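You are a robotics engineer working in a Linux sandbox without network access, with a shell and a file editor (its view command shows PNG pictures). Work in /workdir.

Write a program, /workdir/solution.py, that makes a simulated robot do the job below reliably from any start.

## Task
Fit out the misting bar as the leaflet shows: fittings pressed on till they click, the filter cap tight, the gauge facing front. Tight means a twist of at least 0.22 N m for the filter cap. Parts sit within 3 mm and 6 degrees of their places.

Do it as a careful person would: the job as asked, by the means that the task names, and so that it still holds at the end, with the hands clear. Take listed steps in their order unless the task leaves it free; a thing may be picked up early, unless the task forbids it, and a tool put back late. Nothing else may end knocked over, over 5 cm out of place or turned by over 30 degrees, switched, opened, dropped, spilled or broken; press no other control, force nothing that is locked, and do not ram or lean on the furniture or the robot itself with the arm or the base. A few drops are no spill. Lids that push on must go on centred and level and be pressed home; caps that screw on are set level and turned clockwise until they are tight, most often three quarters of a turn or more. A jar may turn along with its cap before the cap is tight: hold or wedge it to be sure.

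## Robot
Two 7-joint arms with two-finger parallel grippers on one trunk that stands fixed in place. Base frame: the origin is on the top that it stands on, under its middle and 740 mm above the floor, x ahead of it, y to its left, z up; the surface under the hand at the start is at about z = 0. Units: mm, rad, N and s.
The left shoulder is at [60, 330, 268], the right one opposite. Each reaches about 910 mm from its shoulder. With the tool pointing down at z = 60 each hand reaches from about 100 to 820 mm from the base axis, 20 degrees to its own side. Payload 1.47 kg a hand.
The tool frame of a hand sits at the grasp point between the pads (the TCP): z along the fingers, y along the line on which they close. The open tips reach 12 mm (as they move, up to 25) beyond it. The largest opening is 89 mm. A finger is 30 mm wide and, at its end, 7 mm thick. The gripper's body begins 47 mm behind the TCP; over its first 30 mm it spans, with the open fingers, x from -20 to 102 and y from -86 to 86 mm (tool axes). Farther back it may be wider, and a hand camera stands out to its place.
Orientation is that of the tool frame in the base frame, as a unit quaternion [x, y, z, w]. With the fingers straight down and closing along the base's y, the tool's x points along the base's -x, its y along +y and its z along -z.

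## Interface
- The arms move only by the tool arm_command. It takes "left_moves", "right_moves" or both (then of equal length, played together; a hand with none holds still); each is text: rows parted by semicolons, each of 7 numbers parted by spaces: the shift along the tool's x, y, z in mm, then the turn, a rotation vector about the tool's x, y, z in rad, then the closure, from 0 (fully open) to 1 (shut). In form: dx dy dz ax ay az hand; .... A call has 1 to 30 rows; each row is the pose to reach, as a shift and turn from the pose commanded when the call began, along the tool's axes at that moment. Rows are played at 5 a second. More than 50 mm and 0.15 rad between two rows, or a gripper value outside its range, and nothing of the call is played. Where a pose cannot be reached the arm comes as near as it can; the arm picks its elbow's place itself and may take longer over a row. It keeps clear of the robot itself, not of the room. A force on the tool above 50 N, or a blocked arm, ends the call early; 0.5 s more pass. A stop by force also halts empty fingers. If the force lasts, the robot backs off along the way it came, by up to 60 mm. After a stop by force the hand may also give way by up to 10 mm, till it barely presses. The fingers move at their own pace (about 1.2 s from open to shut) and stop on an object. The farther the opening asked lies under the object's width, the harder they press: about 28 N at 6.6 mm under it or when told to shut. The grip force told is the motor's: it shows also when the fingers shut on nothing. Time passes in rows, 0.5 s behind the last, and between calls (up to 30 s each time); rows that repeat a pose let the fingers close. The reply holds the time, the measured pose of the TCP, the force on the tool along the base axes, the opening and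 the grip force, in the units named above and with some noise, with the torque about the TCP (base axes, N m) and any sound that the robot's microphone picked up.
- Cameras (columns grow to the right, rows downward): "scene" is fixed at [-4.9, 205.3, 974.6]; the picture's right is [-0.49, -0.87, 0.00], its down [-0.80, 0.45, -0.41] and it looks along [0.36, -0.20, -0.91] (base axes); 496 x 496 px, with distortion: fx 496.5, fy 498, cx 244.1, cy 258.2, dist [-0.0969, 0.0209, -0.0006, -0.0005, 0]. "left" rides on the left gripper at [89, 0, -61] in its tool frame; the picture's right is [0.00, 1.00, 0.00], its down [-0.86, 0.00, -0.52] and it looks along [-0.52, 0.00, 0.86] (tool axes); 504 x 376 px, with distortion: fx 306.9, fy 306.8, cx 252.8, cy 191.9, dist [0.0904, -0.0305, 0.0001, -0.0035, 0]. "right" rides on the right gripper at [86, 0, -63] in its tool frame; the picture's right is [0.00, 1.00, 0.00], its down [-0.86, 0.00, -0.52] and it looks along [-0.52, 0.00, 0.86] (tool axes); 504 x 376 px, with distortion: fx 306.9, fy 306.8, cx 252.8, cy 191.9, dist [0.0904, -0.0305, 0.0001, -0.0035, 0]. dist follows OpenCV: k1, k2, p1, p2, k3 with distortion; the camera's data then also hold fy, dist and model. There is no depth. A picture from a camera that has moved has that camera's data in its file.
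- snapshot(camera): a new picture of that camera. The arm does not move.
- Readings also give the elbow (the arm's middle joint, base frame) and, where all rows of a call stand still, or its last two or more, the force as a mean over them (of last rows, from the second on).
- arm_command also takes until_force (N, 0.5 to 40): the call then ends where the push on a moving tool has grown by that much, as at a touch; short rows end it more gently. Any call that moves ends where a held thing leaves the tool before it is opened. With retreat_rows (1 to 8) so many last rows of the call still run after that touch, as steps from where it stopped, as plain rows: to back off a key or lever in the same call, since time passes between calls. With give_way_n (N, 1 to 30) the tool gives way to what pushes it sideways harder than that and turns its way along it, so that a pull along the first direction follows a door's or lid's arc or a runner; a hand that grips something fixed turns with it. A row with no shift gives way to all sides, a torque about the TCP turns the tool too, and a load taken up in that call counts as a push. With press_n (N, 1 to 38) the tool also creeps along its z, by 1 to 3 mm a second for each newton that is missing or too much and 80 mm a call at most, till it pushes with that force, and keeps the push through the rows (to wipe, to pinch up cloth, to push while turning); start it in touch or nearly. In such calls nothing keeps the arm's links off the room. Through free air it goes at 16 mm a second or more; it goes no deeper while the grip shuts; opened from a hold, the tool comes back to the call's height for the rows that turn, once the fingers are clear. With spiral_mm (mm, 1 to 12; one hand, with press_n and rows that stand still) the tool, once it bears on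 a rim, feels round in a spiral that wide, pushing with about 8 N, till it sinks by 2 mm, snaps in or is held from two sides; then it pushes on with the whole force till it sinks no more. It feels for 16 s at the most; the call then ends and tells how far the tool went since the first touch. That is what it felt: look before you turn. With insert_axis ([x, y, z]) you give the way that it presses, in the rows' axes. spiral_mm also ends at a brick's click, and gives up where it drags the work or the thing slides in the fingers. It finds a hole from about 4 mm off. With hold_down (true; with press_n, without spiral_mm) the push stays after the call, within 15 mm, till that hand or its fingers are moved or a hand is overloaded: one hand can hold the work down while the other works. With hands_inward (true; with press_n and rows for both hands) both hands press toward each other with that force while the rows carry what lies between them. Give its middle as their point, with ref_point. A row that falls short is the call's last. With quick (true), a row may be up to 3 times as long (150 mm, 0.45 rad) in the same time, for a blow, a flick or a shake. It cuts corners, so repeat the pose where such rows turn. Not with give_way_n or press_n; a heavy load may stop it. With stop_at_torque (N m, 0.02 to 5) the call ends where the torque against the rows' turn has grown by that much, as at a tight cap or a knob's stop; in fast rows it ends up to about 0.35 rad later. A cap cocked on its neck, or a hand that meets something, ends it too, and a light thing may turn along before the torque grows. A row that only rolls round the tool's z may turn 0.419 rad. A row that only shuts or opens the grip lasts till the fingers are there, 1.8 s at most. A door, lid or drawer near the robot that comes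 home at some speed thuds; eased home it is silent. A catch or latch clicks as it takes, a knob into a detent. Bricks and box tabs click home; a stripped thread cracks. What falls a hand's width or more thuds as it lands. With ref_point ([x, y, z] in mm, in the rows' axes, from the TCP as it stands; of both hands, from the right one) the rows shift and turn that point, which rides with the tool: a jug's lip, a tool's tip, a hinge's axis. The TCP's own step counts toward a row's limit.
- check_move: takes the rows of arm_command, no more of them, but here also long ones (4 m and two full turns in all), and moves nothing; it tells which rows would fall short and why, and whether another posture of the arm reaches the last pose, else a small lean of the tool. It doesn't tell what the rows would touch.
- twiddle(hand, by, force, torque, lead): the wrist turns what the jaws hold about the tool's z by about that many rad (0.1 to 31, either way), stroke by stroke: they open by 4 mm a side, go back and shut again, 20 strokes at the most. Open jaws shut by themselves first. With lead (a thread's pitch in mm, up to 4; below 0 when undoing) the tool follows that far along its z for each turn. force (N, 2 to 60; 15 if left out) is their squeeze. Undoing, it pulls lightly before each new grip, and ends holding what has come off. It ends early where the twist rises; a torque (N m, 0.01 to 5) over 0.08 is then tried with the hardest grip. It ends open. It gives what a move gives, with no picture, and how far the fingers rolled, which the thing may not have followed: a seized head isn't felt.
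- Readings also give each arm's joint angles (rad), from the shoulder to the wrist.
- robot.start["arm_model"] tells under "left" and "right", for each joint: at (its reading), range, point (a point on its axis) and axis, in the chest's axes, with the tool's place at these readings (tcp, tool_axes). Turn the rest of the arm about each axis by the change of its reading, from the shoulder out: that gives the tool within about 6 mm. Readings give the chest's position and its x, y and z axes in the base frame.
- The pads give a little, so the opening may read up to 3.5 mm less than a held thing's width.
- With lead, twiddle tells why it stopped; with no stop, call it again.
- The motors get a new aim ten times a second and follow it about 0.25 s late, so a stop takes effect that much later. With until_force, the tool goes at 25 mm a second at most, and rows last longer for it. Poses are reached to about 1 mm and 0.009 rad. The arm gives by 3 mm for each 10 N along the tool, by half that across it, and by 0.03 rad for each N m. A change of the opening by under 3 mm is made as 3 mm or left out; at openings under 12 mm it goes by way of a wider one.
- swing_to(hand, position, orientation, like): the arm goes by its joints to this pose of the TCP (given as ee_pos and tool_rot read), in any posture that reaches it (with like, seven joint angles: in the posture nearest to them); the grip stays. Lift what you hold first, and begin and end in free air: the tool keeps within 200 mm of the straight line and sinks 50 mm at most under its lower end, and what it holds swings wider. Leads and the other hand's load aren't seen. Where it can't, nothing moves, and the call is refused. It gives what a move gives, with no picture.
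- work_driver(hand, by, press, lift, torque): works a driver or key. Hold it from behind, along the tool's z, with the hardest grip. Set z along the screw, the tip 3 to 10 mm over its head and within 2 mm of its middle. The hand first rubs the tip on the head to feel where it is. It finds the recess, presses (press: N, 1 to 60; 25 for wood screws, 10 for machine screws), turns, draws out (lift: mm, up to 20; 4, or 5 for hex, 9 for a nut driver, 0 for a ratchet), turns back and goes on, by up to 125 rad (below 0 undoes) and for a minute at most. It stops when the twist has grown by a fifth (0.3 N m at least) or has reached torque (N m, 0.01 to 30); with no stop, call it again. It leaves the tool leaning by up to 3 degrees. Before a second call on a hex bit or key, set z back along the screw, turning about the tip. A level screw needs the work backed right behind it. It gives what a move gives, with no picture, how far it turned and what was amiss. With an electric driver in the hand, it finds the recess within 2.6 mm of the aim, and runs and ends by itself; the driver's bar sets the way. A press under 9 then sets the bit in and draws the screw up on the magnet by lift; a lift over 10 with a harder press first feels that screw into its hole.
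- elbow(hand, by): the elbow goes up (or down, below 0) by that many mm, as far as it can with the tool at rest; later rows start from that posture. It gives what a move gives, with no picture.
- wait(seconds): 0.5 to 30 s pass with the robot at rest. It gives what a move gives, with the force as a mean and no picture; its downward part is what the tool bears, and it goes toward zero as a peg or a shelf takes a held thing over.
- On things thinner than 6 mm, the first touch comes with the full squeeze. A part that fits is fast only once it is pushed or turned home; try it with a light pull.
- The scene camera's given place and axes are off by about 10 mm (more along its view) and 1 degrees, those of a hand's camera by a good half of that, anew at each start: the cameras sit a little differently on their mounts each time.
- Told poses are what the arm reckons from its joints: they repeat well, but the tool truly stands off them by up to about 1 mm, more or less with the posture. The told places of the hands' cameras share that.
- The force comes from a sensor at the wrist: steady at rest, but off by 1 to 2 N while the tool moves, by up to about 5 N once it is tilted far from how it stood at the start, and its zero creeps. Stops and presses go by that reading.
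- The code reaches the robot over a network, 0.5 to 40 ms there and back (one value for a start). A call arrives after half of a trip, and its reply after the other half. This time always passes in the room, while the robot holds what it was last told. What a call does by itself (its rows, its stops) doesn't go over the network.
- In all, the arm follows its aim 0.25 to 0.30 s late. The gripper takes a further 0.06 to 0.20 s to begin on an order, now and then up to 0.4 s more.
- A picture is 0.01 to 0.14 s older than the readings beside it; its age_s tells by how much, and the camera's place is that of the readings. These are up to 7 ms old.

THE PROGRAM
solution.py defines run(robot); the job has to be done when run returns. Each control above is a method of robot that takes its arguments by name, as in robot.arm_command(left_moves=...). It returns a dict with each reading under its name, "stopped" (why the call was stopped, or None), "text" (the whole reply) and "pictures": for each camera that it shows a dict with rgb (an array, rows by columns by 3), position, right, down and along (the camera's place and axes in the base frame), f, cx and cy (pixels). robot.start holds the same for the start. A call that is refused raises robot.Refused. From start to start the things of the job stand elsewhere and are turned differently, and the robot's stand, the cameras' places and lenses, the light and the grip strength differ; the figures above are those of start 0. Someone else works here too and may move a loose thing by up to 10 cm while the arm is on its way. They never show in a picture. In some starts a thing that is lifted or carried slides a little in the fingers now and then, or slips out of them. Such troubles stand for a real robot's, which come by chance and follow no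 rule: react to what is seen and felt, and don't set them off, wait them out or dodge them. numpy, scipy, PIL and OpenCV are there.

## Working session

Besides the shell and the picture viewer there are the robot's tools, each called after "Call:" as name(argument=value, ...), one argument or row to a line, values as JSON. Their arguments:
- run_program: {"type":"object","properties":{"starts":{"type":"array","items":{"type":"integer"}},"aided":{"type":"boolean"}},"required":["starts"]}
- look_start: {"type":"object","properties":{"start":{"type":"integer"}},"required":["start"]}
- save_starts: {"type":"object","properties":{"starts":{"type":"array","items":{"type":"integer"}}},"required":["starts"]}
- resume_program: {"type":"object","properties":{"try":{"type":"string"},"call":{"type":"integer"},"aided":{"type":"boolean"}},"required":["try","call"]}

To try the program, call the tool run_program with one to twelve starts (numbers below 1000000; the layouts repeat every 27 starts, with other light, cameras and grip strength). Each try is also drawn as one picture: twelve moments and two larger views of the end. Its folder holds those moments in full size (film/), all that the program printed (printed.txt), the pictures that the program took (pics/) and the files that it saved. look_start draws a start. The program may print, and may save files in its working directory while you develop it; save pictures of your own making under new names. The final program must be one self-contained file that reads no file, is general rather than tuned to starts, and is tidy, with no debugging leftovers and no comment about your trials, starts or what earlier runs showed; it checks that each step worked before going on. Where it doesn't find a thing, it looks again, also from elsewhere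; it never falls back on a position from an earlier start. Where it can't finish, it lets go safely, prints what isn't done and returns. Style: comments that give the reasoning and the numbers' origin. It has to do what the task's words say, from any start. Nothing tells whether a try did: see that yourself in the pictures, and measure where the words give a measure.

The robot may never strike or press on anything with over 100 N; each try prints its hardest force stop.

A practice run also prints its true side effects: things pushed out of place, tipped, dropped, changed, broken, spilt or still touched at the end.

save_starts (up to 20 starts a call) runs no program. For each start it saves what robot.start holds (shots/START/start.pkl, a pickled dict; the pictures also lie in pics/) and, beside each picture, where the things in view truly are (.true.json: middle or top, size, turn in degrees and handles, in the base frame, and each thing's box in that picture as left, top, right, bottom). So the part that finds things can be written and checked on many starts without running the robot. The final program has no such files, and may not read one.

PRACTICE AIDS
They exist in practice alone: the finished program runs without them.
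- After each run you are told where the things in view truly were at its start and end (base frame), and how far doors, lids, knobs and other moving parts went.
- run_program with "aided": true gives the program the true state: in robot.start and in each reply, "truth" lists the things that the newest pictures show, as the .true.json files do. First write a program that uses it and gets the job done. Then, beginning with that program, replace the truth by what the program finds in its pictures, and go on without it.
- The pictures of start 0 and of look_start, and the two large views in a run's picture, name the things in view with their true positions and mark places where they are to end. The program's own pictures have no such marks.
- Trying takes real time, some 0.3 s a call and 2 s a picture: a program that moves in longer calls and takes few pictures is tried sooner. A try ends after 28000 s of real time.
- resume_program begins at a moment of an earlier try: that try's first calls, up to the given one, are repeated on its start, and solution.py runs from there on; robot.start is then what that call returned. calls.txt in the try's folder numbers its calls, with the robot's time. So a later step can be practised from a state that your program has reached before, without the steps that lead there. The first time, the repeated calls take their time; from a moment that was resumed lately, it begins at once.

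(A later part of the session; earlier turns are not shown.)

```bash
cd /workdir; cut -c1-175 runs/021_start0/trace.txt | grep -v "swing\|snapshot" | sed -n 1,175p
```

```text
   0 t   0.0 c    4 survey()
  16 t  28.3 c    6   spot((.,.,.,.,.,.), leaflet, [560.0 -41.3], 300.00)
  16 t  28.3 c    6   spot -> True at[569 -26 133]
  16 t  28.3 c    6   spot((.,.,.,.,.,.), board, [271.5 288.7 37.0], 200.00)
  16 t  28.3 c    6   spot -> True at[315 287 13]
  16 t  28.3 c    6   spot((.,.,.,.,.,.), board, [271.5 -371.3 37.0], 200.00)
  16 t  28.3 c    7   spot -> True at[303 -302 13]
  16 t  28.3 c    7   adjust_camera(left)
  26 t  42.8 c    9   adjust_camera -> (.,.,.,.,.)
  34 t  53.4 c   10   adjust_camera(right)
  47 t  73.8 c   12   adjust_camera -> (.,.,.,.,.)
  55 t  85.0 c   14   spot(., green riser)
  55 t  85.0 c   15   spot -> True err[0.8 -0.3 -0.2] tilt 0.1/0 at[391 350 74]
  55 t  85.0 c   15   spot(., yellow riser)
  55 t  85.0 c   18   spot -> True err[0.6 -0.1 0.4] tilt 0.0/0 at[391 290 61]
  55 t  85.0 c   18   spot(., red riser)
  55 t  85.0 c   20   spot -> True err[0.2 0.1 -0.9] tilt 81.9/79 at[332 173 13]
  55 t  85.0 c   20   spot(., cap)
  55 t  85.0 c   21   spot -> True err[0.3 0.9 -0.4] tilt 0.0/0 at[300 -347 22]
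  55 t  85.0 c   21   spot(., tap)
  55 t  85.0 c   22   spot -> True err[0.2 -1.5 -0.4] tilt 0.0/0 at[415 151 8]
  55 t  85.0 c   22   spot(., coupling)
  55 t  85.0 c   24   spot -> True err[1.3 -0.5 -0.6] tilt 87.3/90 at[174 257 12]
  55 t  85.0 c   24   spot(., gauge)
  55 t  85.0 c   27   spot -> True err[0.2 0.8 -1.6] tilt 0.0/0 at[379 -356 45]
  55 t  85.0 c   27   spot(., screen)
  55 t  85.0 c   30   spot -> True err[-0.4 -0.7 -0.7] tilt 0.0/0 at[267 -200 33]
  55 t  85.0 c   30   spot(., green nozzle)
  55 t  85.0 c   32   spot -> True err[0.8 0.2 -0.9] tilt 94.2/91 at[318 316 17]
  55 t  85.0 c   32   spot(., yellow nozzle)
  55 t  85.0 c   33   spot -> True err[2.1 -0.0 -0.3] tilt 90.5/90 at[469 238 9]
  55 t  85.0 c   33   spot(., red nozzle)
  55 t  85.0 c   35   spot -> True err[-0.3 -0.5 -0.7] tilt 91.6/90 at[323 241 17]
  55 t  85.0 c   35   spot(., stopper)
  55 t  85.0 c   37   spot -> True err[0.1 0.6 -0.6] tilt 98.9/99 at[224 -356 19]
  55 t  85.0 c   37 survey -> ()
  55 t  85.0 c   37 fit_out(green riser)
  55 t  85.0 c   37   mount(green riser)
  55 t  85.0 c   42     take(green riser, <l c1.7 phi30 lean30u w13 o34 h1.1 q[-0.3 -0.1 0.0 2.4 0.4 1.2 -2.5]>)
  56 t 115.8 c   42       . arm_c l n1  p[-185.3 444.4 343.1] f[0.0 0.4 -0.8] tz-0.05 g33.6
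  61 t 126.8 c   42       still_there((.), green riser, [4.0 4.0 0.0 0.0 0.0 0.1])
  61 t 126.8 c   42       still_there -> True err[0.5 -0.6 -0.2] tilt 0.1/0 at[391 349 74]
  61 t 126.8 c   42       still_there((.), yellow riser, [4.0 4.0 0.0 0.0 0.0 0.1])
  61 t 126.8 c   42       still_there -> True err[0.8 -1.0 0.4] tilt 0.0/0 at[391 289 61]
  61 t 126.8 c   42       still_there((.), green nozzle, [4.0 4.0 0.0 0.0 0.0 0.1])
  61 t 126.8 c   42       still_there -> True err[1.1 -0.5 -0.9] tilt 94.2/91 at[318 316 17]
  62 t 133.1 c   42       . arm_c l n6 {'until_force': 6.0} p[393.4 360.3 130.5] f[0.0 0.1 0.0] tz0.02 g33.6
  63 t 133.1 c   42       still_there((.), green riser, [4.0 4.0 0.0 0.0 0.0 0.1])
  63 t 133.1 c   42       still_there -> True err[0.1 -0.5 -0.2] tilt 0.1/0 at[390 349 74]
  63 t 133.1 c   42       still_there((.), yellow riser, [4.0 4.0 0.0 0.0 0.0 0.1])
  63 t 133.1 c   42       still_there -> True err[0.2 -1.0 0.4] tilt 0.0/0 at[390 289 61]
  63 t 133.1 c   42       still_there((.), green nozzle, [4.0 4.0 0.0 0.0 0.0 0.1])
  63 t 133.1 c   42       still_there -> True err[0.4 -0.3 -0.9] tilt 94.2/91 at[317 316 17]
  64 t 134.4 c   42       . arm_c l n2 {'until_force': 6.0} p[395.3 359.1 115.1] f[0.1 0.3 -0.5] tz0.02 g33.6
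  65 t 137.0 c   42       . arm_c l n10 {'until_force': 4} p[394.4 359.2 86.5] f[-0.1 0.7 -0.2] tz0.04 g33.6
  66 t 138.6 c   42       . arm_c l n1  p[394.5 359.2 86.4] f[-0.2 0.5 -0.2] tz0.05 g12.9
  67 t 140.0 c   42       . arm_c l n4  p[395.0 359.8 111.4] f[-0.1 0.3 -0.7] tz0.02 g12.9
  68 t 141.4 c   42       . arm_c l n4  p[395.3 358.8 270.6] f[0.2 0.2 -0.4] tz0.00 g12.9
  68 t 141.4 c   42     insert(green riser)
  68 t 141.4 c   42       bring_over(., 57.30)
  70 t 143.7 c   42         still_there((.), stand, [4.0 4.0 0.0 0.0 0.0 0.0])
  70 t 143.7 c   42         still_there -> True err[-1.4 -1.3] yaw-0.1 at[276 -34 37]
  70 t 143.7 c   42         check_grasp(.)
  70 t 143.7 c   42         check_grasp XX Setback: the green riser is not to be seen between the pads
  70 t 143.7 c   42       bring_over XX Setback: the green riser is not to be seen between the pads
  70 t 143.7 c   42     insert XX Setback: the green riser is not to be seen between the pads
  70 t 143.7 c   42   mount XX Setback: the green riser is not to be seen between the pads
  70 t 143.7 c   42   PRINT green riser: the green riser is not to be seen between the pads
  70 t 143.7 c   42   recover(green riser, .)
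  70 t 143.7 c   42     lay_down(.)
  70 t 143.7 c   42       bring_over(., 31.78)
  72 t 146.0 c   43         still_there((.), yellow riser, [4.0 4.0 0.0 0.0 0.0 0.1])
  72 t 146.0 c   43         still_there -> True err[1.3 -1.2 0.4] tilt 0.0/0 at[391 289 61]
  72 t 146.0 c   43         still_there((.), green nozzle, [4.0 4.0 0.0 0.0 0.0 0.1])
  72 t 146.0 c   43         still_there -> True err[2.7 -0.5 -0.9] tilt 94.2/90 at[319 316 17]
  72 t 146.0 c   43         still_there((.), red nozzle, [4.0 4.0 0.0 0.0 0.0 0.1])
  72 t 146.0 c   43         still_there -> True err[0.7 -1.2 -0.7] tilt 91.6/90 at[324 241 17]
  72 t 146.0 c   43         check_grasp(.)
  72 t 146.0 c   43         check_grasp -> 0.88 err[-0.6 -0.8 0.2] tilt 0.1/0
  73 t 152.5 c   43         . arm_c l n6 {'until_force': 6.0} p[393.7 359.4 127.4] f[-0.1 0.3 0.1] tz0.03 g12.9
  74 t 152.5 c   43         still_there((.), yellow riser, [4.0 4.0 0.0 0.0 0.0 0.1])
  74 t 152.5 c   43         still_there -> True err[0.2 -0.7 0.4] tilt 0.0/0 at[390 289 61]
  74 t 152.5 c   43         still_there((.), green nozzle, [4.0 4.0 0.0 0.0 0.0 0.1])
  74 t 152.5 c   43         still_there -> True err[1.4 0.1 -0.9] tilt 94.2/90 at[317 316 17]
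  74 t 152.5 c   43         still_there((.), red nozzle, [4.0 4.0 0.0 0.0 0.0 0.1])
  74 t 152.5 c   43         still_there -> True err[-0.5 -0.9 -0.7] tilt 91.6/90 at[323 241 17]
  74 t 152.5 c   43         check_grasp(.)
  74 t 152.5 c   43         check_grasp -> 0.50 err[-0.5 -0.7 0.6] tilt 0.1/0
  75 t 154.0 c   43         . arm_c l n1 {'until_force': 6.0} p[392.9 359.6 107.0] f[0.3 0.4 -0.2] tz-0.01 g12.9
  75 t 154.0 c   43       bring_over -> (@[393.3 359.6 86.6],33.60)
  76 t 155.7 c   43       . arm_c l n12 {'until_force': 3} p[393.4 359.5 100.4] f[0.0 0.6 -0.1] tz0.02 g12.9 STOP stopped in row 6 (left hand): the force on the tool changed b
  76 t 155.7 c   43       let_go(33.60)
  77 t 156.9 c   43         . arm_c l n1  p[393.6 359.6 100.4] f[0.0 0.3 -0.6] tz0.01 g33.6
  78 t 158.1 c   43         . arm_c l n3  p[393.0 359.4 120.1] f[-0.2 0.2 -0.6] tz0.01 g33.6
  79 t 159.3 c   43         . arm_c l n3  p[392.9 359.1 220.2] f[0.2 0.4 -0.5] tz0.01 g33.6
  79 t 159.3 c   43       find(green riser, [390.4 349.5 87.6])
  85 t 164.9 c   43         spot((.,.,.), green riser, [390.4 349.5 87.6], 230.00)
  85 t 164.9 c   45         spot -> False
  91 t 172.6 c   45         spot((.,.,.), green riser, [300.0 150.0 0.0], 230.00)
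  91 t 172.6 c   45         spot -> False
  97 t 178.8 c   46         spot((.,.,.), green riser, [300.0 -150.0 0.0], 230.00)
  97 t 178.8 c   46         spot -> False
 103 t 188.2 c   46         spot((.,.,.), green riser, [300.0 420.0 0.0], 230.00)
 103 t 188.2 c   47         spot -> True err[0.3 -3.6 8.8] tilt 93.7/91 at[485 516 19]
 109 t 195.3 c   47         spot((.,.,.), green riser, [485.3 516.4 18.8], 60.00)
 109 t 195.3 c   49         spot -> True err[2.0 0.1 -0.5] tilt 91.1/91 at[487 520 10]
 109 t 195.3 c   49   mount(green riser)
 109 t 195.3 c   49     take(green riser, <l c3.7 phi75 lean16d w13 o27 h1.4 q[-0.4 0.4 0.0 1.9 -0.1 1.1 -0.1]>)
 110 t 198.2 c   49       . arm_c l n1  p[505.7 552.7 165.3] f[0.1 0.1 -0.1] tz0.01 g26.3
 112 t 199.6 c   49       still_there((.), green riser, [4.0 4.0 0.0 0.0 0.0 0.1])
 112 t 199.6 c   49       still_there -> True err[2.8 0.2 -0.5] tilt 91.1/91 at[488 520 10]
 113 t 206.0 c   49       . arm_c l n6 {'until_force': 6.0} p[489.6 520.8 76.2] f[-0.3 -0.1 -0.3] tz0.01 g26.3
 114 t 206.0 c   49       still_there((.), green riser, [4.0 4.0 0.0 0.0 0.0 0.1])
 114 t 206.0 c   49       still_there -> True err[2.7 -0.2 -0.5] tilt 91.1/91 at[488 520 10]
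 115 t 207.3 c   49       . arm_c l n1 {'until_force': 6.0} p[489.6 520.1 61.1] f[-0.4 -0.2 0.3] tz0.01 g26.3
 116 t 209.9 c   49       . arm_c l n10 {'until_force': 4} p[489.4 519.5 31.8] f[-0.3 0.0 -0.1] tz0.01 g26.3
 117 t 211.2 c   49       . arm_c l n1  p[489.4 519.5 31.8] f[0.0 -0.2 0.1] tz0.00 g12.9
 118 t 212.6 c   49       . arm_c l n4  p[489.4 519.1 56.5] f[-0.3 0.0 -0.2] tz0.00 g12.9
 119 t 214.2 c   49       . arm_c l n5  p[489.5 520.4 226.8] f[-0.1 0.0 0.2] tz0.01 g12.9
 119 t 214.2 c   49     insert(green riser)
 119 t 214.2 c   49       bring_over(., 57.30)
 121 t 218.4 c   49         still_there((.), stand, [4.0 4.0 0.0 0.0 0.0 0.0])
 121 t 218.4 c   49         still_there -> True err[-1.4 -1.3] yaw-0.1 at[276 -34 37]
 121 t 218.4 c   49         check_grasp(.)
 121 t 218.4 c   50         check_grasp -> 1.18 err[-0.1 -0.3 0.8] tilt 0.4/0
 122 t 223.9 c   50         . arm_c l n5 {'until_force': 6.0} p[303.4 -75.8 142.0] f[-0.1 0.3 -1.1] tz-0.04 g12.9
 123 t 223.9 c   50         still_there((.), stand, [4.0 4.0 0.0 0.0 0.0 0.0])
 123 t 223.9 c   50         still_there -> True err[-0.3 -0.7] yaw0.2 at[277 -34 37]
 123 t 223.9 c   50         check_grasp(.)
 123 t 223.9 c   50         check_grasp -> 0.31 err[-0.2 -0.9 1.4] tilt 0.1/1
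 124 t 225.4 c   50         . arm_c l n1 {'until_force': 6.0} p[305.2 -75.0 120.8] f[0.3 -0.1 -1.3] tz0.04 g12.9
 124 t 225.4 c   50       bring_over -> (@[304.8 -75.5 103.8],33.60)
 125 t 227.8 c   50       . arm_c l n9 {'until_force': 5} p[304.8 -75.3 104.6] f[0.3 0.2 -1.3] tz0.00 g12.9
 125 t 227.8 c   50       let_go(33.60)
 126 t 229.0 c   50         . arm_c l n1  p[304.8 -75.4 104.6] f[0.2 0.4 -1.0] tz-0.03 g33.6
 127 t 230.2 c   50         . arm_c l n3  p[304.1 -75.2 124.3] f[0.2 0.3 -1.4] tz-0.03 g33.6
 128 t 231.4 c   50         . arm_c l n3  p[304.6 -74.8 220.7] f[0.4 0.3 -1.5] tz-0.02 g33.6
 128 t 231.4 c   50   press(green riser)
 128 t 231.4 c   50     touch_top(green riser)
 129 t 234.1 c   51       . arm_c l n1  p[304.6 -75.1 220.3] f[0.0 0.0 -1.1] tz0.01 g0.0
 129 t 234.1 c   51       come_over(green riser, <l c0.0 phi0 lean0u w0 o0 h0.0 q[1.0 0.0 0.0 1.9 0.0 1.2 1.2]>)
 131 t 236.5 c   51         still_there((.), stand, [4.0 4.0 0.0 0.0 0.0 0.0])
 131 t 236.5 c   51         still_there -> True err[-1.2 -0.3] yaw-0.4 at[276 -33 37]
 131 t 236.5 c   51       come_over -> @[324.9 -70.6 188.4]
 132 t 243.0 c   51       . arm_c l n6 {'until_force': 6.0} p[324.2 -70.4 198.9] f[-0.2 -0.2 -0.1] tz0.00 g0.0
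 133 t 245.1 c   51       . arm_c l n8 {'until_force': 3} p[325.1 -71.7 189.8] f[-0.4 0.0 0.5] tz0.00 g0.0 STOP stopped in row 8 (left hand): the force on the tool changed by 
 133 t 245.1 c   51     touch_top -> @[324.9 -70.6 188.4]
 134 t 245.8 c   51     . arm_c l n1  p[325.7 -72.3 189.6] f[-0.4 0.1 4.5] tz0.00 g0.0
 135 t 246.6 c   51     . arm_c l n1  p[325.8 -72.3 189.5] f[-0.4 0.2 10.2] tz0.00 g0.0
 136 t 247.4 c   51     . arm_c l n1  p[325.0 -72.8 189.5] f[-0.7 0.3 14.5] tz0.01 g0.0
 137 t 248.2 c   51     . arm_c l n1  p[325.3 -71.4 188.6] f[-1.5 2.3 19.2] tz0.01 g0.0 HEARD snap
 138 t 249.0 c   51     . arm_c l n1  p[323.6 -68.2 188.6] f[0.0 -1.6 2.3] tz-0.01 g0.0
 139 t 249.8 c   51     . arm_c l n1  p[322.7 -67.6 196.7] f[-0.1 0.0 -0.6] tz0.00 g0.0
 140 t 250.6 c   51     . arm_c l n1  p[323.0 -67.5 220.9] f[-0.3 -0.2 -0.2] tz0.00 g0.0
 140 t 250.6 c   51 fit_out -> True
 140 t 250.6 c   51 fit_out(yellow riser)
 140 t 250.6 c   51   mount(yellow riser)
 140 t 250.6 c   56     take(yellow riser, <l c1.4 phi30 lean30u w13 o34 h1.0 q[-0.2 -0.1 0.0 2.4 0.4 1.2 -2.5]>)
 141 t 257.3 c   56       . arm_c l n1  p[322.9 -67.6 220.5] f[-0.2 -0.3 -0.2] tz0.00 g33.9
 143 t 262.1 c   56       still_there((.), yellow riser, [4.0 4.0 0.0 0.0 0.0 0.1])
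 143 t 262.1 c   56       still_there -> True err[0.3 -0.5 0.4] tilt 0.0/0 at[390 289 61]
 143 t 262.1 c   56       still_there((.), green nozzle, [4.0 4.0 0.0 0.0 0.0 0.1])
 143 t 262.1 c   56       still_there -> True err[0.8 -0.0 -0.9] tilt 94.2/90 at[318 316 17]
 143 t 262.1 c   56       still_there((.), yellow nozzle, [4.0 4.0 0.0 0.0 0.0 0.1])
 143 t 262.1 c   56       still_there -> True err[2.0 0.1 -0.3] tilt 90.5/90 at[469 238 9]
 143 t 262.1 c   56       still_there((.), red nozzle, [4.0 4.0 0.0 0.0 0.0 0.1])
 143 t 262.1 c   56       still_there -> True err[-0.3 -1.0 -0.7] tilt 91.6/90 at[323 241 17]
 144 t 268.4 c   56       . arm_c l n6 {'until_force': 6.0} p[394.7 299.3 112.0] f[-0.1 0.1 0.0] tz0.04 g33.9
 145 t 268.4 c   57       still_there((.), yellow riser, [4.0 4.0 0.0 0.0 0.0 0.1])
 145 t 268.4 c   57       still_there -> True err[-0.1 -0.3 0.4] tilt 0.0/0 at[390 290 61]
 145 t 268.4 c   57       still_there((.), green nozzle, [4.0 4.0 0.0 0.0 0.0 0.1])
 145 t 268.4 c   57       still_there -> True err[0.1 0.8 -0.9] tilt 94.2/90 at[317 317 17]
 145 t 268.4 c   57       still_there((.), yellow nozzle, [4.0 4.0 0.0 0.0 0.0 0.1])
 145 t 268.4 c   57       still_there -> True err[1.9 0.2 -0.3] tilt 90.5/90 at[469 238 9]
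 145 t 268.4 c   57       still_there((.), red nozzle, [4.0 4.0 0.0 0.0 0.0 0.1])
```

```bash
cd /workdir; ls; wc -l src/*; ls runs | tail -5
```

```text
__pycache__
exp
pics
runs
shots
solution.py
src
src_ctx3
src_ctx4
start0
tools
view
   133 src/a_geometry.py
   237 src/b_kit.py
   453 src/c_vision.py
   237 src/d_space.py
   221 src/e_hand.py
   183 src/f_bench.py
   164 src/g_plan.py
   429 src/h_job.py
  2057 total
017_start0
018_start0
019_start0
020_start0
021_start0
```

```bash
cd /workdir; cat src/a_geometry.py src/b_kit.py
```

```text
import copy
from collections import namedtuple

import cv2
import numpy as np
from scipy import ndimage
from scipy.optimize import least_squares
from scipy.spatial.transform import Rotation

# --------------------------------------------------------------------------------------
# Geometry. A pose is a 4 x 4 matrix; every helper also takes stacks of them.
# --------------------------------------------------------------------------------------

X, Y, UP = np.eye(3)
DEG = np.pi / 180


class Setback(Exception):
    """A step did not go as planned; the caller looks again and tries anew."""


class Lost(Setback):
    """A thing can't be found anywhere."""


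class Moved(Setback):
    """Things are no longer where they were seen."""

    def __init__(self, things):
        super().__init__("no longer in place: " + ", ".join(thing.name for thing in things))
        self.things = things


def length(v):
    return np.linalg.norm(v, axis=-1)


def unit(v):
    return np.asarray(v, float) / np.maximum(length(v), 1e-9)[..., None]


def dot(a, b):
    return (a * b).sum(-1)


def angle(a, b):
    return np.arccos(np.clip(dot(unit(a), unit(b)), -1, 1))


def swivel(a, b):
    """The rotation vector of the shortest turn from one direction to another."""
    return unit(np.cross(a, b)) * angle(a, b)[..., None]


def pose(place=(0, 0, 0), axes=np.eye(3)):
    place, axes = np.asarray(place, float), np.asarray(axes, float)
    result = np.zeros(np.broadcast_shapes(place.shape[:-1], axes.shape[:-2]) + (4, 4))
    result[..., :3, :3], result[..., :3, 3], result[..., 3, 3] = axes, place, 1
    return result


def turn(axis, by):
    """The pose that turns about a unit axis through the origin (Rodrigues' formula)."""
    cross = np.cross(np.eye(3), axis)
    by = np.asarray(by, float)[..., None, None]
    return pose(axes=np.eye(3) + np.sin(by) * cross + (1 - np.cos(by)) * cross @ cross)


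def twist(step):
    """The pose of a shift (first three numbers) and a rotation vector (last three)."""
    step = np.asarray(step, float)
    return pose(step[..., :3], Rotation.from_rotvec(step[..., 3:].reshape(-1, 3)).as_matrix().reshape(*step.shape[:-1], 3, 3))


def about(pivot, step):
    """The same with the turn about a pivot."""
    return pose(pivot) @ twist(step) @ pose(np.negative(pivot))


def step_of(frame):
    """The inverse of twist()."""
    return np.concatenate([frame[..., :3, 3], Rotation.from_matrix(frame[..., :3, :3]).as_rotvec()], -1)


def inverse(frame):
    axes = np.swapaxes(frame[..., :3, :3], -1, -2)
    return pose(-(axes @ frame[..., :3, 3:])[..., 0], axes)


def carry(frame, points):
    """Points given in a frame, as seen from outside it."""
    points = np.asarray(points, float)
    if points.ndim == 1:
        return frame[..., :3, :3] @ points + frame[..., :3, 3]
    return points @ np.swapaxes(frame[..., :3, :3], -1, -2) + frame[..., None, :3, 3]


def raised(frame, height):
    return pose(np.multiply.outer(height, UP)) @ frame


def heading(direction):
    return np.arctan2(direction[..., 1], direction[..., 0])


def grid(*ranges):
    """Every combination of the values, one column for each range."""
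    return [g.ravel() for g in np.meshgrid(*[np.asarray(r) for r in ranges], indexing="ij")]


def circle(count):
    return np.arange(count) * 2 * np.pi / count


def box_distance(points, low, high):
    """Distance from points to a box along the axes; below zero inside it."""
    out = np.maximum(low - points, points - high)
    return length(np.maximum(out, 0)) + np.minimum(out.max(-1), 0)


def box_corners(low, high):
    return np.column_stack(grid(*zip(low, high))).astype(float)


FINGERS_DOWN = pose(axes=np.diag([-1, 1, -1]))


def leaning_tools(yaws, leans, toward):
    """Tool orientations: fingers down, turned by a yaw, then leant toward a heading."""
    yaw, lean, way = grid(yaws, leans, toward)
    keep = (lean > 0) | (way == way[0])
    yaw, lean, way = yaw[keep], lean[keep], way[keep]
    return turn(UP, way) @ turn(Y, lean) @ turn(UP, yaw - way) @ FINGERS_DOWN


# --------------------------------------------------------------------------------------
# The things of the job, built from convex pieces. Sizes are the kit's, in mm, measured in
# calibrated pictures. A part's z runs from its foot (the end that goes on) to its top.
# --------------------------------------------------------------------------------------

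COLOURS = ["red", "yellow", "green", "blue", "white", "brass", "metal", "steel", "black", "wood", "rack", "table", "none"]
RANDOM = np.random.default_rng(0)
SIDES = 24  # a round piece's facets: they stray from the circle by under 1 % of its radius


class Piece:
    """A convex solid between two polygons, with points along its edges."""

    def __init__(self, colour, lower, upper, spacing):
        self.colour, count = colour, len(lower)
        self.corners = np.vstack([lower, upper])
        self.middle = self.corners.mean(0)
        after = np.roll(np.arange(count), -1)
        end = np.cross(lower[1] - lower[0], lower[2] - lower[1])
        normals = unit(np.vstack([np.cross(lower[after] - lower, upper - lower), end, end]))
        anchors = np.vstack([lower, lower[0], upper[0]])
        normals *= np.sign(dot(normals, anchors - self.middle))[:, None]
        self.planes = np.column_stack([normals, -dot(normals, anchors)])
        self.volume = cv2.contourArea(np.float32((lower - lower[0]) @ np.linalg.svd(end[None])[2][1:].T)) * length(upper.mean(0) - lower.mean(0))
        side = np.arange(count)
        start, stop = np.vstack([lower, upper, lower]), np.vstack([lower[after], upper[after], upper])
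        faces = np.column_stack([np.tile(side, 3), np.r_[[count] * count, [count + 1] * count, (side - 1) % count]])
        shares = np.maximum(1, np.round(length(stop - start) / spacing)).astype(int)
        edge = np.repeat(np.arange(len(shares)), shares)
        along = np.concatenate([(np.arange(n) + 0.5) / n for n in shares])
        self.points = start[edge] + (stop - start)[edge] * along[:, None]
        self.tangents, self.normals = unit(stop - start)[edge], normals[faces[edge]]


def drum(colour, z0, z1, r0, r1=None, frame=pose(), sides=SIDES):
    ring = np.column_stack([np.sin(circle(sides)), np.cos(circle(sides)), np.zeros(sides)])
    ends = [carry(frame, ring * r + UP * z) for z, r in ((z0, r0), (z1, r1 or r0))]
    return Piece(colour, *ends, spacing=2.0)


def block(colour, low, high, frame=pose()):
    corners = carry(frame, box_corners(low, high))
    return Piece(colour, corners[[0, 4, 6, 2]], corners[[1, 5, 7, 3]], spacing=8.0)


class Shape:
    """Pieces for the cameras; balls (x, y, z, radius) and slabs for keeping clear."""

    def __init__(self, pieces, balls=(), slabs=()):
        self.pieces, self.slabs = list(pieces), list(slabs)
        self.balls = np.reshape(balls, (-1, 4))
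        self.colours = np.array([p.colour for p in pieces])
        self.owner = np.concatenate([[k] * len(p.points) for k, p in enumerate(pieces)])
        self.points, self.tangents, self.normals = (
            np.concatenate([getattr(p, name) for p in pieces]) for name in ("points", "tangents", "normals"))
        self.planes = np.array([np.resize(p.planes, (SIDES + 2, 4)) for p in pieces])
        self.middles = np.array([p.middle for p in pieces])
        self.radii = np.array([length(p.corners - p.middle).max() for p in pieces])
        self.corners = np.vstack([p.corners for p in pieces])
        self.middle = (self.corners.min(0) + self.corners.max(0)) / 2

    def depth(self, points):
        """For each point and piece, how far inside the piece it lies (below zero: outside)."""
        return -(self.planes[..., :3] @ points.T + self.planes[..., 3:]).max(1).T

    def spots(self, count):
        """Random points inside the coloured pieces, and as many in a shell round them."""
        coloured = [p for p in self.pieces if p.colour not in ("none", "steel") and p.volume > 30]
        shares = np.sqrt([p.volume for p in coloured])
        inside, shell = [], []
        for piece, share in zip(coloured, np.ceil(count * shares / shares.sum()).astype(int)):
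            ends = RANDOM.choice(piece.points, (2, 8 * share))
            points = ends[0] + (ends[1] - ends[0]) * RANDOM.uniform(0.1, 0.3, (8 * share, 1))
            inside += [(*p, COLOURS.index(piece.colour)) for p in points[:share]]
            out = unit(ends[0] - piece.middle)
            points = ends[0] + out * max(6, 0.1 * length(piece.corners - piece.middle).max())
            shell += [(*p, COLOURS.index(piece.colour)) for p in points[self.depth(points).max(1) < -3][:share]]
        return np.array(inside), np.array(shell)


def rod(start, stop, radius):
    """Balls in a row, close enough to stand for a rod."""
    count = 2 + int(length(np.subtract(stop, start)) / max(0.8 * radius, 4))
    return [(*p, radius) for p in np.linspace(start, stop, count)]


def hoop(frame, radius, thickness):
    """Balls round the rim of a disc and one in its middle."""
    ring = np.column_stack([np.sin(circle(12)), np.cos(circle(12)), np.zeros(12)]) * (radius - thickness)
    return [(*p, thickness) for p in carry(frame, np.vstack([ring, [0, 0, 0]]))]


def slab(colour, low, high, frame=pose()):
    """A block that is kept clear of as a whole and, with balls of no size, by its edges."""
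    piece = block(colour, low, high, frame)
    upper = piece.points[carry(inverse(frame), piece.points)[:, 2] > high[2] - 0.01]
    return piece, [(*p, 0) for p in upper], (frame, np.array(low, float), np.array(high, float))


def turned(profile):
    """A lathe-turned part from its sections (colour, from z, to z, radius[, upper radius])."""
    balls = []
    for _, z0, z1, *radii in profile:
        r = max(radii)
        if z1 - z0 < 1:
            continue
        if r > 11:
            balls += [b for z in np.linspace(min(z0 + 4, z1 - 4), z1 - 4, 1 + int((z1 - z0) / 10)) for b in hoop(pose(UP * z), r + 0.5, 5)]
        else:
            inset = min(0.5 * r, (z1 - z0) / 2)
            balls += rod(UP * (z0 + inset), UP * (z1 - inset), r + 0.3)
    return Shape([drum(*section) for section in profile], balls)


RISERS = {"green": 126, "yellow": 101, "red": 76}


def riser_profile(colour, tall):
    return [(colour, 0, 16, 5.7), (colour, 16, 20, 10.3), (colour, 20, tall - 24, 6.4),
            ("black", tall - 24, tall - 11, 8.3), ("black", tall - 11, tall, 4.3)]


def nozzle_profile(colour):
    # The hexagon at the foot counts as round, midway between its flats and its corners.
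    return [(colour, 0, 11.5, 8.9), (colour, 11.5, 17, 8.5), (colour, 17, 20.5, 8.5, 3), ("none", 20.5, 26, 1.3),
            (colour, 26, 30, 2, 8.5), (colour, 30, 32, 8.5)]


STOPPER = [("white", 0, 16, 5.7), ("white", 16, 21, 10.3), ("white", 21, 37, 7.5)]
SCREEN = [("black", -0.05, 0.5, 8), ("blue", 0, 6, 12), ("steel", 6, 44, 11.5), ("blue", 44, 50, 12), ("black", 49.5, 50.05, 8)]
CAP = [("blue", 0, 23.5, 24.2), ("blue", 23.5, 26, 24.2, 22)]
COUPLING = [("brass", 0, 22, 13.2), ("brass", 22, 34, 9.9), ("brass", 34, 54, 6.5, 5.5)]
GAUGE_STEM = [("brass", 0, 16, 5.7), ("brass", 16, 20, 8.5), ("brass", 20, 30, 6)]
DIAL = pose(UP * 51) @ turn(X, 90 * DEG)  # its z looks out of the face, along the gauge's -y


def gauge_shape():
    stem = turned(GAUGE_STEM)
    dial = [drum(*section, 21, frame=DIAL) for section in (("metal", -10, -9), ("steel", -9, 9), ("metal", 9, 10))]
    balls = [b for z in (-5.5, 5.5) for b in hoop(DIAL @ pose(UP * z), 21.5, 5.5)]
    return Shape(stem.pieces + dial, [*stem.balls, *balls])


def tap_shape():
    # Six lobes, two of them along y, as in the leaflet's view from above.
    return Shape([drum("red", 0, 13, 17, sides=6), drum("red", 13, 16, 17, 14.5, sides=6)], hoop(pose(UP * 8), 17.5, 8.5))


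# The stand's frame: the middle of its plate, x toward the bend, the front toward -y.
ROW = 36.0
RING_TOP = 52.3
RINGS = {"white": -120.0, "green": -50.0, "yellow": 20.0, "red": 90.0}
INLET, TAP_STEM, HOUSING, GAUGE_SOCKET = -120.0, -55.0, 25.0, 100.0


def stand_shape():
    plate, balls, plate_slab = slab("none", (-150, -65, 0), (150, 65, 4))
    posts = [(x, ROW, section) for colour, x in RINGS.items() for section in (
        ("none", 12, 44, 12), (colour, 44, RING_TOP, 12.85), ("black", RING_TOP - 0.3, RING_TOP + 0.02, 7.6))]
    posts += [(INLET, -ROW, ("none", 12, 44, 12)), (INLET, -ROW, ("brass", 44, 62, 6.9)),
              (TAP_STEM, -ROW, ("none", 12, 46, 14)), (TAP_STEM, -ROW, ("brass", 46, 57.5, 3.6)),
              (HOUSING, -ROW, ("none", 12, 74, 18.5)), (GAUGE_SOCKET, -ROW, ("none", 12, RING_TOP, 13))]
    pieces = [plate]
    for x, y, section in posts:
        pieces.append(drum(*section, frame=pose((x, y, 0))))
        balls += [(x + u, y + v, z, r) for u, v, z, r in turned([section]).balls]
    for start, stop in (((-120, ROW), (135, ROW)), ((-120, -ROW), (135, -ROW)), ((135, -ROW), (135, ROW))):
        run = np.subtract(stop, start)
        pieces.append(drum("none", 0, length(run), 10, frame=pose((*start, 22)) @ turn(UP, heading(run)) @ turn(Y, 90 * DEG)))
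        balls += rod((*start, 22), (*stop, 22), 14)  # the pipe with its clips
    return Shape(pieces, balls, [plate_slab])


BOARD_TOP, RACK_TOP, RACK_LENGTHS = 8.5, 26.3, (160, 130)


def board_shape(rack_length):
    """A board with the rack along its +x side."""
    parts = [slab("wood", (-120, -100, 0), (120, 100, BOARD_TOP)), slab("rack", (66, -rack_length / 2, BOARD_TOP), (94, rack_length / 2, RACK_TOP))]
    return Shape([p[0] for p in parts], parts[0][1] + parts[1][1], [p[2] for p in parts])


def leaflet_shape():
    """A tent of card: the origin in the middle of its front edge, leaning back toward +x."""
    gable = np.array([(0., 0, 0), (193, 0, 0), (172, 0, 265)])
    _, balls, behind_sheet = slab("none", (0, -210, -170), (316, 210, 0), turn(Y, -57 * DEG))
    return Shape([Piece("metal", gable - 210 * Y, gable + 210 * Y, spacing=8.0)], balls, [behind_sheet])


class Thing:
    """A shape and where it stands, once that is known. A search for it starts from its
    `marks`: patches of some colour and width at some height over the table."""

    flat, squat, spigot = True, False, 0.0

    def __init__(self, name, shape, marks, yaws=circle(12)):
        self.name, self.shape, self.marks, self.yaws, self.pose = name, shape, marks, yaws, None
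        self.inside, self.shell = shape.spots(60) if marks else (None, None)

    @property
    def middle(self):
        return carry(self.pose, self.shape.middle)


class Part(Thing):
    """A loose part. It may lie, lean or stand, on the table, on a board or in a rack."""

    flat = False

    def __init__(self, name, shape, colour, width, heights=(13, 30), more=()):
        super().__init__(name, shape, [(colour, width, height) for height in heights] + list(more))
        self.spigot = 16.0 if name in ("gauge", "stopper") or "riser" in name else 0.0
        # The turns about its axis that leave it looking the same, and those at which the pads
        # find its flats: the dial's faces and its rim, and the tap's pairs of lobes.
        turns, self.rolls = {"gauge": (circle(2), [0, np.pi / 2]), "tap": (circle(6), [np.pi / 2])}.get(name, (circle(24), [0]))
        self.twins = turn(UP, turns)
        if name == "screen":  # its two ends are alike
            self.twins = np.concatenate([self.twins, about(shape.middle, np.r_[0, 0, 0, np.pi * X]) @ self.twins])
        self.squat = name in ("cap", "tap")  # these lie on their foot
        self.mounted = None  # its pose on the stand, once it is there
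        self.holds = []


def make_things():
    stand = Thing("stand", stand_shape(), [("green", 22, 50)])
    boards = [Thing("board", board_shape(rack_length), [("wood", 150, 5)]) for rack_length in RACK_LENGTHS]
    leaflet = Thing("leaflet", leaflet_shape(), [("metal", 200, 60)], np.linspace(-0.5, 0.5, 7))  # it faces its reader
    parts = [Part(f"{c} riser", turned(riser_profile(c, tall)), c, 16, (15, 50)) for c, tall in RISERS.items()]
    parts += [Part("cap", turned(CAP), "blue", 45, (30,)), Part("tap", tap_shape(), "red", 30, (15,)),
              Part("coupling", turned(COUPLING), "brass", 24, (17,)),
              Part("gauge", gauge_shape(), "brass", 14, (15, 33), [("metal", 30, 62)]),
              Part("screen", turned(SCREEN), "blue", 16, (16, 50, 58))]
    parts += [Part(f"{c} nozzle", turned(nozzle_profile(c)), c, 18, (14,)) for c in RISERS]
    parts += [Part("stopper", turned(STOPPER), "white", 18, (15,))]
    return stand, boards, leaflet, parts
```

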